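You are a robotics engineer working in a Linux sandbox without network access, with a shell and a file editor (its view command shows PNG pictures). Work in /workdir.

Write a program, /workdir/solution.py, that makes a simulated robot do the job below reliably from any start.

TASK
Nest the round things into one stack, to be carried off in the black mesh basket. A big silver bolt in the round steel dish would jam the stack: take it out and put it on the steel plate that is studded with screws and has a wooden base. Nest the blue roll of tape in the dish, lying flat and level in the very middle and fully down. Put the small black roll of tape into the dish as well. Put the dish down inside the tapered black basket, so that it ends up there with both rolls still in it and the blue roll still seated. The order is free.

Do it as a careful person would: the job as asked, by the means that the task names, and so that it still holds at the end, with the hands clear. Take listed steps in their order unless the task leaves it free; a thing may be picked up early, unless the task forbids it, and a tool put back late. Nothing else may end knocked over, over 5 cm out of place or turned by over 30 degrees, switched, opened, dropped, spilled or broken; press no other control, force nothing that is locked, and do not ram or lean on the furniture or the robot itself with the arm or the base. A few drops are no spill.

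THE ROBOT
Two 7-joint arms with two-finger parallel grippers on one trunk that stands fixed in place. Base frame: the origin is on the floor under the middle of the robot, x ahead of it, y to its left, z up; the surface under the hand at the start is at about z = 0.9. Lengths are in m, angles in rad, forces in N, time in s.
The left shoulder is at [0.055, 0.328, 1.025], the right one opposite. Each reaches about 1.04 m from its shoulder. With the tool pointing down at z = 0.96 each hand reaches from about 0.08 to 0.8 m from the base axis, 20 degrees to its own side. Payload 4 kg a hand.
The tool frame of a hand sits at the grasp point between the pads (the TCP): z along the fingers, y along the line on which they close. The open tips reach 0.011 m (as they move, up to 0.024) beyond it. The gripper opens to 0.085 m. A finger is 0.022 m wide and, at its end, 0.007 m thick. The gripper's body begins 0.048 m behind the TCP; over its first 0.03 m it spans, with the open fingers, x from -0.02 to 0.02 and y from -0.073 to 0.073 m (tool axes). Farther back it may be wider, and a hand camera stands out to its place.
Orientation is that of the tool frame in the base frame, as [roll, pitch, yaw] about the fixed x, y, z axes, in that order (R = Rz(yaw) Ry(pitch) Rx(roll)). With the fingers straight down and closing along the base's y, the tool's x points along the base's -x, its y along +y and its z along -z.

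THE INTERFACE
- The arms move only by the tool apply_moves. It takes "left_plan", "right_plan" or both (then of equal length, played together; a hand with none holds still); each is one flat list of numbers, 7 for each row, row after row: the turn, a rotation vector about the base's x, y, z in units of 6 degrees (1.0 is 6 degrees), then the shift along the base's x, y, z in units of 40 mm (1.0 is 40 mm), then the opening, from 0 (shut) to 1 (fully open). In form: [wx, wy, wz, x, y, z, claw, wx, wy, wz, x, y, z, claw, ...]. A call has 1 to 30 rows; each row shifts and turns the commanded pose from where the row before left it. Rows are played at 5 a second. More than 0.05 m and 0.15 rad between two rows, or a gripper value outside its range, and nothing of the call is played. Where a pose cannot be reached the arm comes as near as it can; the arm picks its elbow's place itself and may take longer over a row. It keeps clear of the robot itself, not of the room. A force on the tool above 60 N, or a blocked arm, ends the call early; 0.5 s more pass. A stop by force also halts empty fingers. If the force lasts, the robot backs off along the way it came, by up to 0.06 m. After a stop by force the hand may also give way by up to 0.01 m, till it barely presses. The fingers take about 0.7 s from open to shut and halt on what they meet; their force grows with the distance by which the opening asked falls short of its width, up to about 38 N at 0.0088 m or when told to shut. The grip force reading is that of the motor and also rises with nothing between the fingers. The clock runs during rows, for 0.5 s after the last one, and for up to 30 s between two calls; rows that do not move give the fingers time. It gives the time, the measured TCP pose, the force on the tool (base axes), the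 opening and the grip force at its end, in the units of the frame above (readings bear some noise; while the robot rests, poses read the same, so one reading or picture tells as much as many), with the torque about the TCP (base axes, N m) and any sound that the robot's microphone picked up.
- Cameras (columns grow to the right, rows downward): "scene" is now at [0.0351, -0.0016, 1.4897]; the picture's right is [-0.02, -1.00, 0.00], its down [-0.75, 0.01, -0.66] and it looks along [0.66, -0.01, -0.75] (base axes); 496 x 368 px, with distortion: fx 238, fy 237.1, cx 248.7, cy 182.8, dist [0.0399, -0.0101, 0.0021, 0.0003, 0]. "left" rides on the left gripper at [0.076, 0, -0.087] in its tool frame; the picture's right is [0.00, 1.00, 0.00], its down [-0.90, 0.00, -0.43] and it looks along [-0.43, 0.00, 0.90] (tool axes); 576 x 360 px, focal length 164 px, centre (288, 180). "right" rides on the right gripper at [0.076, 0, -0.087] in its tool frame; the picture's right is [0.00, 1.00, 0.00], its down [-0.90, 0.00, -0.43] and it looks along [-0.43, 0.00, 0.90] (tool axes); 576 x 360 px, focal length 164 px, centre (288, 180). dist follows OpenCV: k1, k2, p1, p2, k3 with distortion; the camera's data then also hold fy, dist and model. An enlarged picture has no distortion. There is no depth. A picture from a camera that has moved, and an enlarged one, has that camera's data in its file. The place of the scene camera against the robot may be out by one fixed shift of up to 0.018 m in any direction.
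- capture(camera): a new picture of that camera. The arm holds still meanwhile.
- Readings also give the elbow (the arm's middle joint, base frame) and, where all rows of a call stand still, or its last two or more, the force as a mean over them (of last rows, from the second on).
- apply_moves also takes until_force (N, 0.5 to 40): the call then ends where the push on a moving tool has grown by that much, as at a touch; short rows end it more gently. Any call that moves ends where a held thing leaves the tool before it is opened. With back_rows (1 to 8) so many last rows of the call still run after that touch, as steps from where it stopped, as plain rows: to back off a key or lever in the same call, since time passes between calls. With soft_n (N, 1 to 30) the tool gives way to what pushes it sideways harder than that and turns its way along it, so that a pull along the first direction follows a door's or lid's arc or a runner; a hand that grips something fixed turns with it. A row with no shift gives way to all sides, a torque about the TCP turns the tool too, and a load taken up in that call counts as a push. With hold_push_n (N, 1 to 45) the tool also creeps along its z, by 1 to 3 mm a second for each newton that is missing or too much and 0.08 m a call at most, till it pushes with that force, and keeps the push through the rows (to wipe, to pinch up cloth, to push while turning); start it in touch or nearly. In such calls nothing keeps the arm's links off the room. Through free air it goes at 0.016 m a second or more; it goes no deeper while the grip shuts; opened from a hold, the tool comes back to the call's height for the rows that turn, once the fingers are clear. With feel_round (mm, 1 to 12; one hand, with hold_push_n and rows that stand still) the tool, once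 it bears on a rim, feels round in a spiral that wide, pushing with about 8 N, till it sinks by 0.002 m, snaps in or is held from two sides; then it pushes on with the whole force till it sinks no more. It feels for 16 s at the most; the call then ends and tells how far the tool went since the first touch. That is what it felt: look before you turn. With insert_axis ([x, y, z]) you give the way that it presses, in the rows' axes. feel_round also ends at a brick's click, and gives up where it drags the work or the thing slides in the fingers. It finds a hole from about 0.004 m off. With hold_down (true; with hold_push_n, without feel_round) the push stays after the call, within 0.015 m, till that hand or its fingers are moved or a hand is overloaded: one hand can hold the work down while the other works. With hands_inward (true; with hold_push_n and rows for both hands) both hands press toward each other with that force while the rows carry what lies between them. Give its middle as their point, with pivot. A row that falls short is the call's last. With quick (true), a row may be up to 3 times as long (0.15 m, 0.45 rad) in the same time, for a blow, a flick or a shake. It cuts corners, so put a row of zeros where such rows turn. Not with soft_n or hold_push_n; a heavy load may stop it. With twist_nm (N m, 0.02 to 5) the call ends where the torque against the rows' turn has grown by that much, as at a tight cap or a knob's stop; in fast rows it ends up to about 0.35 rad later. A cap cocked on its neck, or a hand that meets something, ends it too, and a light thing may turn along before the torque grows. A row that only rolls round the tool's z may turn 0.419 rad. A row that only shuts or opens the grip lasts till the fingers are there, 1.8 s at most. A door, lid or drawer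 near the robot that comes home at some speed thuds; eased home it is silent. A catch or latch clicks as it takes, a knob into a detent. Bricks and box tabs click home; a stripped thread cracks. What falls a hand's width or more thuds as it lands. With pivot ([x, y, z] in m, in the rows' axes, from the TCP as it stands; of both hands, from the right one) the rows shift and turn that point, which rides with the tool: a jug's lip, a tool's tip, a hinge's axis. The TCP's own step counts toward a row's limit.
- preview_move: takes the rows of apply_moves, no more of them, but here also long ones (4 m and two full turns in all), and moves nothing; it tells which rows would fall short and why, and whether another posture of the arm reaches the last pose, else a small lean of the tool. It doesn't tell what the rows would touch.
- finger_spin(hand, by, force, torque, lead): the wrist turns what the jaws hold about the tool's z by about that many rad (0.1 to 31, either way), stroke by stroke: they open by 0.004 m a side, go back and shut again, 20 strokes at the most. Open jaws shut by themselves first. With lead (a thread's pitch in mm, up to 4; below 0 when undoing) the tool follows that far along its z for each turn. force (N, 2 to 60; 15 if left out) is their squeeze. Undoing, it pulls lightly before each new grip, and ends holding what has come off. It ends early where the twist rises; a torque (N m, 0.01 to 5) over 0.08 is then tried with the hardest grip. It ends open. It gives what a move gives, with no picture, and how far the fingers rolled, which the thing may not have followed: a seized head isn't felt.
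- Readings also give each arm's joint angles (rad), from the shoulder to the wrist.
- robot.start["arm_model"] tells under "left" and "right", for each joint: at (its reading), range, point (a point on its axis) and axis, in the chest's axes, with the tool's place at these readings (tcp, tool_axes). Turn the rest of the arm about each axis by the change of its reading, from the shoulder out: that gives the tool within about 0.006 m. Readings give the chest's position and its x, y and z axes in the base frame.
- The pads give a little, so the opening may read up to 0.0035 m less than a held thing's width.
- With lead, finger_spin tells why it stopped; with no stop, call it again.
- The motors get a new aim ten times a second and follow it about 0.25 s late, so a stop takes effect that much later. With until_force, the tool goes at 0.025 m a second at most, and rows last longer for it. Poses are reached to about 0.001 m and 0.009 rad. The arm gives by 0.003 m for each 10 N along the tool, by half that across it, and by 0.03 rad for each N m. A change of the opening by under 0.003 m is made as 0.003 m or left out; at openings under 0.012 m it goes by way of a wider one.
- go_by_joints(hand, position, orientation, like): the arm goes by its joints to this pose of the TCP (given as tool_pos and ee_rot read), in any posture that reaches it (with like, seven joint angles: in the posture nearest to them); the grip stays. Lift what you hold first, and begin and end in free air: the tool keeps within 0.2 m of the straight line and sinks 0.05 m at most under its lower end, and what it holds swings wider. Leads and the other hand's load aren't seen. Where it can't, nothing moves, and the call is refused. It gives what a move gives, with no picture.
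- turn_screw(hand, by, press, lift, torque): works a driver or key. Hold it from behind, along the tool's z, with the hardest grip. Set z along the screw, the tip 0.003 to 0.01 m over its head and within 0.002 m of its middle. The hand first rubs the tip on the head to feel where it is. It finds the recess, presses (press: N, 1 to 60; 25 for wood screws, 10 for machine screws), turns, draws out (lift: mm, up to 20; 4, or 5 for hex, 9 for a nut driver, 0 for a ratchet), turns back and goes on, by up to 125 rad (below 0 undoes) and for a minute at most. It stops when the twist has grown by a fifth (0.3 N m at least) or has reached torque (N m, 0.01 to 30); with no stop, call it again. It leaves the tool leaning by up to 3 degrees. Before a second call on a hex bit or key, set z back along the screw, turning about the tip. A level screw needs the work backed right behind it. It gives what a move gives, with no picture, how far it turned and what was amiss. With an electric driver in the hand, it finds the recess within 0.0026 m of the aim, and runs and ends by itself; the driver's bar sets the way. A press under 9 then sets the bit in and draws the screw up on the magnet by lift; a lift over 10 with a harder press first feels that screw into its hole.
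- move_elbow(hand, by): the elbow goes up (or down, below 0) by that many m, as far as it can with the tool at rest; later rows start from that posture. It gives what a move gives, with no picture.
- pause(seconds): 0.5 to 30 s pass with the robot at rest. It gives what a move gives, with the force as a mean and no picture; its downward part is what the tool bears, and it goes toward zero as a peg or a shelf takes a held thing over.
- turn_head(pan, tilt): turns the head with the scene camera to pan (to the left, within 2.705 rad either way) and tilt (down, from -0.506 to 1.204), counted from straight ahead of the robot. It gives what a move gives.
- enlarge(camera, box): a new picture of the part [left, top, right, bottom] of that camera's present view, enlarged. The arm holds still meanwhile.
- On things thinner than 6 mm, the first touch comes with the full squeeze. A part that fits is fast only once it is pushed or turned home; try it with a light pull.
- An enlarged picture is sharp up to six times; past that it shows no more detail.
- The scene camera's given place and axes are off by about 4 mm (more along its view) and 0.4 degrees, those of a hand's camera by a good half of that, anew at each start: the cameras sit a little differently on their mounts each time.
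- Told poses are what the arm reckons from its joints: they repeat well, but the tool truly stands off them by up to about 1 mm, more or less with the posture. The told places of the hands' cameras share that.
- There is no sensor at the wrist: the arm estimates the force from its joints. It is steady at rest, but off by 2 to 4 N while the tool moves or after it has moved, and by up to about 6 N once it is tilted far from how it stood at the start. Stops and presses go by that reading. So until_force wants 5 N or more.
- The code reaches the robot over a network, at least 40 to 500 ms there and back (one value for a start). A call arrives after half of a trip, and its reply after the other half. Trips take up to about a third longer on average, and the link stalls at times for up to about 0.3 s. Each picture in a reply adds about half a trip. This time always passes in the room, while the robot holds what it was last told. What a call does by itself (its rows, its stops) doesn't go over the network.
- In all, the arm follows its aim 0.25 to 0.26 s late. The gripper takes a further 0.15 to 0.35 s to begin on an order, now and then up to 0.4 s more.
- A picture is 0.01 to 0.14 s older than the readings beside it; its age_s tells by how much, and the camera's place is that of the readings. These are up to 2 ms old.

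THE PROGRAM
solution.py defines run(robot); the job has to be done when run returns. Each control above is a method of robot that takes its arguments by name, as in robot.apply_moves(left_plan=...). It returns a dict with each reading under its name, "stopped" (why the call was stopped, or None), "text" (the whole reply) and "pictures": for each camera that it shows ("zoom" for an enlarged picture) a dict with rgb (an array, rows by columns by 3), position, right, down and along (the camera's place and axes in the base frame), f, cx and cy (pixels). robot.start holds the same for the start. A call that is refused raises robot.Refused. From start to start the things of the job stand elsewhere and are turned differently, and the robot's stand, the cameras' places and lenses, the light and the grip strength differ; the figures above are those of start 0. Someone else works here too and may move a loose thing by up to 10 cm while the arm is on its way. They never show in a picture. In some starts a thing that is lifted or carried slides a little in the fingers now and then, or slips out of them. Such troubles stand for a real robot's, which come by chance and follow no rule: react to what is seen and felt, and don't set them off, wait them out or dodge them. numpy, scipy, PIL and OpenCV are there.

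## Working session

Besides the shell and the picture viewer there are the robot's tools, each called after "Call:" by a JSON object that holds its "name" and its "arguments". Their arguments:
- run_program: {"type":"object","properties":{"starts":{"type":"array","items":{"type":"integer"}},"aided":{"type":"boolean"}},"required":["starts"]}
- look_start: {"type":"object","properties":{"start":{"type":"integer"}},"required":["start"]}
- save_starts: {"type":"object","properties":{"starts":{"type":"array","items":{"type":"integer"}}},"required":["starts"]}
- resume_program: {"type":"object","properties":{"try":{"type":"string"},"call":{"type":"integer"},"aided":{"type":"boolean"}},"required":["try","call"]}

Start 0 reads:
t: 0.0
left_tool_pos: [0.3738, 0.3346, 1.13]
left_ee_rot: [3.14, 0.002, 3.138]
left_ft_force: [0.0, 0.0, 0.0]
left_torque: [0.0, 0.0, 0.0]
left_opening: 0.0853
left_finger_force: 0.0
left_joint angles: [-1.897, -0.356, -1.356, 1.566, -0.349, 1.648, -2.611]
left_elbow: [0.0992, 0.182, 1.4173]
right_tool_pos: [0.3738, -0.3351, 1.1292]
right_ee_rot: [3.141, 0.002, 3.142]
right_ft_force: [0.0, 0.0, 0.0]
right_torque: [0.0, 0.0, 0.0]
right_opening: 0.0853
right_finger_force: 0.1
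right_joint angles: [-1.915, -0.384, -1.332, 1.569, -0.375, 1.66, -2.576]
right_elbow: [0.105, -0.1729, 1.4128]
chest position: [-0.0, -0.0, 1.0249]
chest axes: [[1.0, 0.0, 0.0], [0.0, 1.0, 0.0], [0.0, 0.0, 1.0]]
head pan, tilt: [-0.017, 0.845]
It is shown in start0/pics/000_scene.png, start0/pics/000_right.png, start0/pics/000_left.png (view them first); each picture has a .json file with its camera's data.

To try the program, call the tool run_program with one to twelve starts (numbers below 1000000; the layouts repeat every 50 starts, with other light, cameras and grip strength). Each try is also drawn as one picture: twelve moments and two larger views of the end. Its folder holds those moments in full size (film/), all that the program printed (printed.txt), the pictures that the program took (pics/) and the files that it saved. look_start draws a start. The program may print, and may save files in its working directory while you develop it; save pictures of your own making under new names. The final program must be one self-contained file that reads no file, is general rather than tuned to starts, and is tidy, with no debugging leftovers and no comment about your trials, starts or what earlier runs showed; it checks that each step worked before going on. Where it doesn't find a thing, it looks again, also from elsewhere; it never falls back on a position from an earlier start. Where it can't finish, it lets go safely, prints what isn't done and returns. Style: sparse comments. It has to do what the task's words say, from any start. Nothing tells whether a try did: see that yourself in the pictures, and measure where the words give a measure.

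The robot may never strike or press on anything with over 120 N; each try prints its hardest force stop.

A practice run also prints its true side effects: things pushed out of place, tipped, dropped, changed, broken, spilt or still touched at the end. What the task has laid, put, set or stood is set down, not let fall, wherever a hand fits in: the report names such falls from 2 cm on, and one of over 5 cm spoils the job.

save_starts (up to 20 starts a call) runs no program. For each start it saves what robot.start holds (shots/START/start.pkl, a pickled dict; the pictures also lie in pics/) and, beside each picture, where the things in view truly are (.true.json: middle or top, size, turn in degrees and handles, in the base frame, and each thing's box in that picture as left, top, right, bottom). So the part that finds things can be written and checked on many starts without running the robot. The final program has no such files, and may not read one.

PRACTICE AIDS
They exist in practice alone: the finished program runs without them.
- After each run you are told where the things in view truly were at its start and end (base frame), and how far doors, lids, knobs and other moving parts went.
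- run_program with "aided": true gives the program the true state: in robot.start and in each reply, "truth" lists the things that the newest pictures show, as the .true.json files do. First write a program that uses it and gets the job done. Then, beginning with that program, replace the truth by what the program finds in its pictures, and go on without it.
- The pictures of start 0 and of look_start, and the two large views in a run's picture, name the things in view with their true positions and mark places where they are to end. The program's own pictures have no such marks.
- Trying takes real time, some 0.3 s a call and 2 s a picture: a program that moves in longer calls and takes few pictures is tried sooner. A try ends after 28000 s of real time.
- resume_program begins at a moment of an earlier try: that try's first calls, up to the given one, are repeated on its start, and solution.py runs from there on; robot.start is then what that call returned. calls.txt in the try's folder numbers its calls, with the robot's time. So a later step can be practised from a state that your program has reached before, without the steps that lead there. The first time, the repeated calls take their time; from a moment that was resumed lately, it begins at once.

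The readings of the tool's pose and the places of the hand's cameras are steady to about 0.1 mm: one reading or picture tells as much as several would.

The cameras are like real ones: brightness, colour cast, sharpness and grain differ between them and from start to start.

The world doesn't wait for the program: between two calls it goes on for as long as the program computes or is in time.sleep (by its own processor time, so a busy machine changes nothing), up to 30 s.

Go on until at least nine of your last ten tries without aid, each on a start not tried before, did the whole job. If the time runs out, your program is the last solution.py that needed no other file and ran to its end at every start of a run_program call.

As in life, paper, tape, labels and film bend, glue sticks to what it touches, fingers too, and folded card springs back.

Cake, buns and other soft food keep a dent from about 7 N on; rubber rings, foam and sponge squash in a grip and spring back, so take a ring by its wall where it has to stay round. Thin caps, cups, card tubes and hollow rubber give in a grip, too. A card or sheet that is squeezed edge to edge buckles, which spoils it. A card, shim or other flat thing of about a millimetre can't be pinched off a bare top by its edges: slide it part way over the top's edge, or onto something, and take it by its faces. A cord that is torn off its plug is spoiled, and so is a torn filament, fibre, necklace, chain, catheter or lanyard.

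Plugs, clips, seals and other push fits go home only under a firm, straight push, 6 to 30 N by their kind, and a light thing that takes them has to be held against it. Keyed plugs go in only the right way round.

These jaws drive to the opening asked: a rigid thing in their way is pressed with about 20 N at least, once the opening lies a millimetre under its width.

```bash
cd /workdir; ls -laR . | head -50; cat start0/pics/*.json; nproc; free -g; python3 -c "import cv2, scipy, numpy; print(cv2.__version__, scipy.__version__, numpy.__version__)"
```

```text
.:
total 16
drwxr-xr-x  4 agent agent 4096 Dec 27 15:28 .
drwxr-xr-x 22 root  root  4096 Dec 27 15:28 ..
drwxr-xr-x  2 agent agent 4096 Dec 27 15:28 pics
drwxr-xr-x  3 agent agent 4096 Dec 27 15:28 start0

./pics:
total 8
drwxr-xr-x 2 agent agent 4096 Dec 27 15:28 .
drwxr-xr-x 4 agent agent 4096 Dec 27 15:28 ..

./start0:
total 12
drwxr-xr-x 3 agent agent 4096 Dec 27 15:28 .
drwxr-xr-x 4 agent agent 4096 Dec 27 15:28 ..
drwxr-xr-x 2 agent agent 4096 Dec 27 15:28 pics

./start0/pics:
total 820
drwxr-xr-x 2 agent agent   4096 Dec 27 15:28 .
drwxr-xr-x 3 agent agent   4096 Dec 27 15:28 ..
-rw-r--r-- 1 agent agent    195 Jan  1  1970 000_left.json
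-rw-r--r-- 1 agent agent 296430 Jan  1  1970 000_left.png
-rw-r--r-- 1 agent agent    197 Jan  1  1970 000_right.json
-rw-r--r-- 1 agent agent 251177 Jan  1  1970 000_right.png
-rw-r--r-- 1 agent agent    277 Jan  1  1970 000_scene.json
-rw-r--r-- 1 agent agent 262401 Jan  1  1970 000_scene.png
{"position": [0.2978, 0.3353, 1.2178], "right": [0.0033, 1.0, 0.0015], "down": [0.9024, -0.0036, 0.4311], "along": [0.4311, 0.0001, -0.9024], "f": 164.3, "cx": 288.0, "cy": 180.0, "age_s": 0.041}{"position": [0.2975, -0.3354, 1.2167], "right": [-0.0009, 1.0, -0.0004], "down": [0.9022, 0.001, 0.4312], "along": [0.4312, -0.0001, -0.9022], "f": 164.3, "cx": 288.0, "cy": 180.0, "age_s": 0.042}{"position": [0.0351, -0.0016, 1.4897], "right": [-0.0178, -0.9998, 0.0], "down": [-0.748, 0.0134, -0.6636], "along": [0.6635, -0.0118, -0.7481], "f": 238.0, "cx": 248.7, "cy": 182.8, "fy": 237.1, "dist": [0.0399, -0.0101, 0.0021, 0.0003, 0], "model": "radial", "age_s": 0.032}2
               total        used        free      shared  buff/cache   available
Mem:               3           0           3           0           0           3
Swap:              0           0           0
4.12.0 1.16.1 2.3.5
```

View /workdir/start0/pics/000_scene.png

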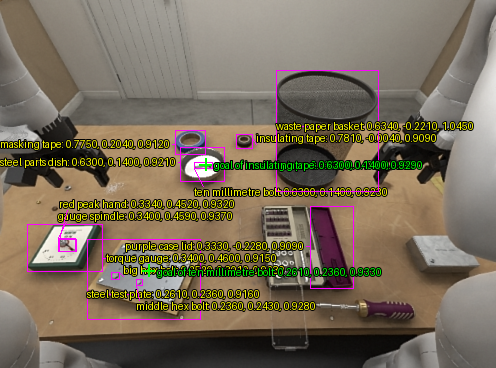

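View /workdir/start0/pics/000_right.png

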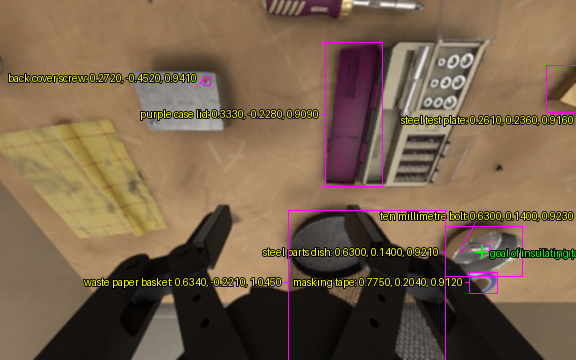

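View /workdir/start0/pics/000_left.png

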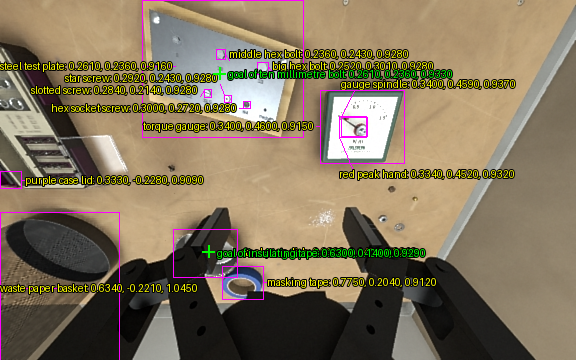

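Call:
{"name": "save_starts", "arguments": {"starts": [0,1,2,3,4,5,6,7,8,9,10,11,12,13,14,15,16,17,18,19]}}

```text
shots/0: start.pkl, pics/000_scene.true.json, pics/000_right.true.json, pics/000_left.true.json
shots/1: start.pkl, pics/000_scene.true.json, pics/000_right.true.json, pics/000_left.true.json
shots/2: start.pkl, pics/000_scene.true.json, pics/000_right.true.json, pics/000_left.true.json
shots/3: start.pkl, pics/000_scene.true.json, pics/000_right.true.json, pics/000_left.true.json
shots/4: start.pkl, pics/000_scene.true.json, pics/000_right.true.json, pics/000_left.true.json
shots/5: start.pkl, pics/000_scene.true.json, pics/000_right.true.json, pics/000_left.true.json
shots/6: start.pkl, pics/000_scene.true.json, pics/000_right.true.json, pics/000_left.true.json
shots/7: start.pkl, pics/000_scene.true.json, pics/000_right.true.json, pics/000_left.true.json
shots/8: start.pkl, pics/000_scene.true.json, pics/000_right.true.json, pics/000_left.true.json
shots/9: start.pkl, pics/000_scene.true.json, pics/000_right.true.json, pics/000_left.true.json
shots/10: start.pkl, pics/000_scene.true.json, pics/000_right.true.json, pics/000_left.true.json
shots/11: start.pkl, pics/000_scene.true.json, pics/000_right.true.json, pics/000_left.true.json
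shots/12: start.pkl, pics/000_scene.true.json, pics/000_right.true.json, pics/000_left.true.json
shots/13: start.pkl, pics/000_scene.true.json, pics/000_right.true.json, pics/000_left.true.json
shots/14: start.pkl, pics/000_scene.true.json, pics/000_right.true.json, pics/000_left.true.json
shots/15: start.pkl, pics/000_scene.true.json, pics/000_right.true.json, pics/000_left.true.json
shots/16: start.pkl, pics/000_scene.true.json, pics/000_right.true.json, pics/000_left.true.json
shots/17: start.pkl, pics/000_scene.true.json, pics/000_right.true.json, pics/000_left.true.json
shots/18: start.pkl, pics/000_scene.true.json, pics/000_right.true.json, pics/000_left.true.json
shots/19: start.pkl, pics/000_scene.true.json, pics/000_right.true.json, pics/000_left.true.json
```

```bash
cd /workdir; ls shots/0 shots/0/pics; cat shots/0/pics/000_scene.true.json; echo; python3 -c "
import pickle
s=pickle.load(open('shots/0/start.pkl','rb'))
for k,v in s.items():
    if k!='pictures': print(k, repr(v))
for k,v in s['pictures'].items(): print(k,{a:(b if a!='rgb' else b.shape) for a,b in v.items()})
"
```

```text
shots/0:
pics
start.pkl

shots/0/pics:
000_left.json
000_left.png
000_left.true.json
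000_right.json
000_right.png
000_right.true.json
000_scene.json
000_scene.png
000_scene.true.json
{"time_s": 0.0, "things": [{"name": "ten millimetre bolt", "centre": [0.63, 0.14, 0.923], "size": [0.058, 0.02, 0.017], "yaw": 90.0, "tilt": 0, "foot_top_z": [0.914, 0.931], "box": [194, 162, 212, 168]}, {"name": "steel test plate", "centre": [0.261, 0.236, 0.916], "size": [0.22, 0.13, 0.033], "yaw": 74.0, "tilt": 0, "foot_top_z": [0.9, 0.933], "box": [87, 239, 200, 319]}, {"name": "masking tape", "centre": [0.775, 0.204, 0.912], "size": [0.112, 0.112, 0.025], "yaw": 178.0, "tilt": 0, "foot_top_z": [0.9, 0.925], "box": [175, 130, 205, 154]}, {"name": "steel parts dish", "centre": [0.63, 0.14, 0.921], "size": [0.15, 0.146, 0.042], "yaw": 90.0, "tilt": 0, "foot_top_z": [0.9, 0.942], "box": [180, 147, 224, 181]}, {"name": "insulating tape", "centre": [0.781, -0.004, 0.909], "size": [0.062, 0.062, 0.019], "yaw": 37.0, "tilt": 0, "foot_top_z": [0.9, 0.919], "box": [236, 134, 252, 148]}, {"name": "waste paper basket", "centre": [0.634, -0.221, 1.045], "size": [0.26, 0.26, 0.29], "yaw": -13.0, "tilt": 0, "foot_top_z": [0.9, 1.19], "box": [276, 70, 378, 191]}, {"name": "hex socket screw", "centre": [0.3, 0.272, 0.928], "size": [0.01, 0.01, 0.013], "yaw": 74.0, "tilt": 0, "foot_top_z": [0.922, 0.935]}, {"name": "gauge spindle", "centre": [0.34, 0.459, 0.937], "moves": "turns", "axis": [0.0, 0.0, -1.0], "pivot": [0.34, 0.46, 0.932], "now": 0.0, "shut_open": [0.0, 122.0], "box": [58, 238, 75, 251]}, {"name": "red peak hand", "centre": [0.334, 0.452, 0.932], "handles": [[0.321, 0.432, 0.937]], "moves": "turns", "axis": [0.0, 0.0, -1.0], "pivot": [0.34, 0.46, 0.93], "now": 0.0, "shut_open": [0.0, 124.0], "box": [59, 239, 76, 251]}, {"name": "star screw", "centre": [0.292, 0.243, 0.928],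 "size": [0.01, 0.01, 0.013], "yaw": 74.0, "tilt": 0, "foot_top_z": [0.922, 0.935]}, {"name": "big hex bolt", "centre": [0.252, 0.301, 0.928], "size": [0.015, 0.013, 0.015], "yaw": 74.0, "tilt": 0, "foot_top_z": [0.921, 0.936], "box": [111, 272, 119, 279]}, {"name": "back cover screw", "centre": [0.272, -0.452, 0.941], "size": [0.01, 0.01, 0.014], "yaw": 90.0, "tilt": 0, "foot_top_z": [0.934, 0.948]}, {"name": "purple case lid", "centre": [0.333, -0.228, 0.909], "handles": [[0.375, -0.258, 0.902]], "moves": "turns", "axis": [1.0, 0.0, 0.0], "pivot": [0.335, -0.197, 0.928], "now": 190.6, "shut_open": [0.0, 191.0], "box": [310, 206, 353, 288]}, {"name": "torque gauge", "centre": [0.34, 0.46, 0.915], "size": [0.12, 0.12, 0.03], "yaw": 90.0, "tilt": 0, "foot_top_z": [0.9, 0.93], "box": [27, 224, 102, 271]}, {"name": "slotted screw", "centre": [0.284, 0.214, 0.928], "size": [0.01, 0.01, 0.013], "yaw": 74.0, "tilt": 0, "foot_top_z": [0.922, 0.935]}, {"name": "middle hex bolt", "centre": [0.236, 0.243, 0.928], "size": [0.011, 0.01, 0.013], "yaw": 74.0, "tilt": 0, "foot_top_z": [0.921, 0.935], "box": [136, 279, 142, 285]}]}
stopped None
text 't: 0.0\nleft_tool_pos: [0.3738, 0.3346, 1.13]\nleft_ee_rot: [3.14, 0.002, 3.138]\nleft_ft_force: [0.0, 0.0, 0.0]\nleft_torque: [0.0, 0.0, 0.0]\nleft_opening: 0.0853\nleft_finger_force: 0.0\nleft_joint angles: [-1.897, -0.356, -1.356, 1.566, -0.349, 1.648, -2.611]\nleft_elbow: [0.0992, 0.182, 1.4173]\nright_tool_pos: [0.3738, -0.3351, 1.1292]\nright_ee_rot: [3.141, 0.002, 3.142]\nright_ft_force: [0.0, 0.0, 0.0]\nright_torque: [0.0, 0.0, 0.0]\nright_opening: 0.0853\nright_finger_force: 0.1\nright_joint angles: [-1.915, -0.384, -1.332, 1.569, -0.375, 1.66, -2.576]\nright_elbow: [0.105, -0.1729, 1.4128]\nchest position: [-0.0, -0.0, 1.0249]\nchest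 axes: [[1.0, 0.0, 0.0], [0.0, 1.0, 0.0], [0.0, 0.0, 1.0]]\nhead pan, tilt: [-0.017, 0.845]'
t 0.0
left_tool_pos [0.3738, 0.3346, 1.13]
left_ee_rot [3.14, 0.002, 3.138]
left_ft_force [0.0, 0.0, 0.0]
left_torque [0.0, 0.0, 0.0]
left_opening 0.0853
left_finger_force 0.0
left_joint angles [-1.897, -0.356, -1.356, 1.566, -0.349, 1.648, -2.611]
left_elbow [0.0992, 0.182, 1.4173]
right_tool_pos [0.3738, -0.3351, 1.1292]
right_ee_rot [3.141, 0.002, 3.142]
right_ft_force [0.0, 0.0, 0.0]
right_torque [0.0, 0.0, 0.0]
right_opening 0.0853
right_finger_force 0.1
right_joint angles [-1.915, -0.384, -1.332, 1.569, -0.375, 1.66, -2.576]
right_elbow [0.105, -0.1729, 1.4128]
chest position [-0.0, -0.0, 1.0249]
chest axes [[1.0, 0.0, 0.0], [0.0, 1.0, 0.0], [0.0, 0.0, 1.0]]
head pan, tilt [-0.017, 0.845]
arm_model {'left': {'at': [-1.89805, -0.35692, -1.35612, 1.56643, -0.34854, 1.64724, -2.61084], 'range': [[-3.05433, 3.05433], [-2.19911, 2.19911], [-3.05433, 3.05433], [0.03491, 2.53073], [-3.05433, 3.05433], [-2.04204, 2.04204], [-3.05433, 3.05433]], 'point': [[0.06, 0.33, -0.1284], [0.0549, 0.3283, 0.0], [0.0725, 0.2566, 0.1971], [0.0993, 0.1819, 0.3921], [0.282, 0.2814, 0.4063], [0.3734, 0.3344, 0.4146], [0.3737, 0.3346, 0.2471]], 'axis': [[0.0, 0.0, -1.0], [-0.9469, -0.3214, 0.0], [0.1123, -0.3308, 0.937], [-0.496, 0.7984, 0.3413], [0.8615, 0.5016, 0.0786], [-0.5032, 0.8642, 0.001], [0.0014, 0.0019, -1.0]], 'slides': [False, False, False, False, False, False, False], 'tcp': [0.3739, 0.3348, 0.1051], 'tool_axes': [[-1.0, 0.0035, -0.0014], [0.0035, 1.0, 0.0019], [0.0014, 0.0019, -1.0]]}, 'right': {'at': [-1.91445, -0.3838, -1.33186, 1.56888, -0.37507, 1.66033, -2.57576], 'range': [[-3.05433, 3.05433], [-2.19911, 2.19911], [-3.05433, 3.05433], [0.03491, 2.53073], [-3.05433, 3.05433], [-2.04204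, 2.04204], [-3.05433, 3.05433]], 'point': [[0.06, -0.33, -0.1284], [0.0549, -0.3282, 0.0], [0.0755, -0.2519, 0.1951], [0.1054, -0.1728, 0.3878], [0.284, -0.2791, 0.4044], [0.3732, -0.3354, 0.4139], [0.3736, -0.3352, 0.2465]], 'axis': [[0.0, 0.0, 1.0], [0.9415, -0.337, 0.0], [-0.1262, -0.3526, -0.9272], [0.5265, 0.7684, -0.3639], [-0.841, 0.5334, -0.0905], [0.5355, 0.8445, 0.001], [-0.0015, -0.0003, 1.0]], 'slides': [False, False, False, False, False, False, False], 'tcp': [0.3738, -0.3352, 0.1044], 'tool_axes': [[-1.0, -0.0007, -0.0015], [-0.0007, 1.0, 0.0003], [0.0015, 0.0003, -1.0]]}}
scene {'position': array([ 0.0351, -0.0016,  1.4897]), 'right': array([-0.0178, -0.9998,  0.    ]), 'down': array([-0.748 ,  0.0134, -0.6636]), 'along': array([ 0.6635, -0.0118, -0.7481]), 'f': 238.0, 'cx': 248.7, 'cy': 182.8, 'fy': 237.1, 'dist': array([ 0.0399, -0.0101,  0.0021,  0.0003,  0.    ]), 'model': 'radial', 'age_s': 0.032, 'rgb': (368, 496, 3)}
right {'position': array([ 0.2975, -0.3354,  1.2167]), 'right': array([-9.e-04,  1.e+00, -4.e-04]), 'down': array([0.9022, 0.001 , 0.4312]), 'along': array([ 4.312e-01, -1.000e-04, -9.022e-01]), 'f': 164.3, 'cx': 288.0, 'cy': 180.0, 'age_s': 0.042, 'rgb': (360, 576, 3)}
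left {'position': array([0.2978, 0.3353, 1.2178]), 'right': array([0.0033, 1.    , 0.0015]), 'down': array([ 0.9024, -0.0036,  0.4311]), 'along': array([ 4.311e-01,  1.000e-04, -9.024e-01]), 'f': 164.3, 'cx': 288.0, 'cy': 180.0, 'age_s': 0.041, 'rgb': (360, 576, 3)}
```

Call:
{"name": "save_starts", "arguments": {"starts": [20,21,22,23,24,25,26,27,28,29,30,31,32,33,34,35,36,37,38,39]}}

```text
shots/20: start.pkl, pics/000_scene.true.json, pics/000_right.true.json, pics/000_left.true.json
shots/21: start.pkl, pics/000_scene.true.json, pics/000_right.true.json, pics/000_left.true.json
shots/22: start.pkl, pics/000_scene.true.json, pics/000_right.true.json, pics/000_left.true.json
shots/23: start.pkl, pics/000_scene.true.json, pics/000_right.true.json, pics/000_left.true.json
shots/24: start.pkl, pics/000_scene.true.json, pics/000_right.true.json, pics/000_left.true.json
shots/25: start.pkl, pics/000_scene.true.json, pics/000_right.true.json, pics/000_left.true.json
shots/26: start.pkl, pics/000_scene.true.json, pics/000_right.true.json, pics/000_left.true.json
shots/27: start.pkl, pics/000_scene.true.json, pics/000_right.true.json, pics/000_left.true.json
shots/28: start.pkl, pics/000_scene.true.json, pics/000_right.true.json, pics/000_left.true.json
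shots/29: start.pkl, pics/000_scene.true.json, pics/000_right.true.json, pics/000_left.true.json
shots/30: start.pkl, pics/000_scene.true.json, pics/000_right.true.json, pics/000_left.true.json
shots/31: start.pkl, pics/000_scene.true.json, pics/000_right.true.json, pics/000_left.true.json
shots/32: start.pkl, pics/000_scene.true.json, pics/000_right.true.json, pics/000_left.true.json
shots/33: start.pkl, pics/000_scene.true.json, pics/000_right.true.json, pics/000_left.true.json
shots/34: start.pkl, pics/000_scene.true.json, pics/000_right.true.json, pics/000_left.true.json
shots/35: start.pkl, pics/000_scene.true.json, pics/000_right.true.json, pics/000_left.true.json
shots/36: start.pkl, pics/000_scene.true.json, pics/000_right.true.json, pics/000_left.true.json
shots/37: start.pkl, pics/000_scene.true.json, pics/000_right.true.json, pics/000_left.true.json
shots/38: start.pkl, pics/000_scene.true.json, pics/000_right.true.json, pics/000_left.true.json
shots/39: start.pkl, pics/000_scene.true.json, pics/000_right.true.json, pics/000_left.true.json
```

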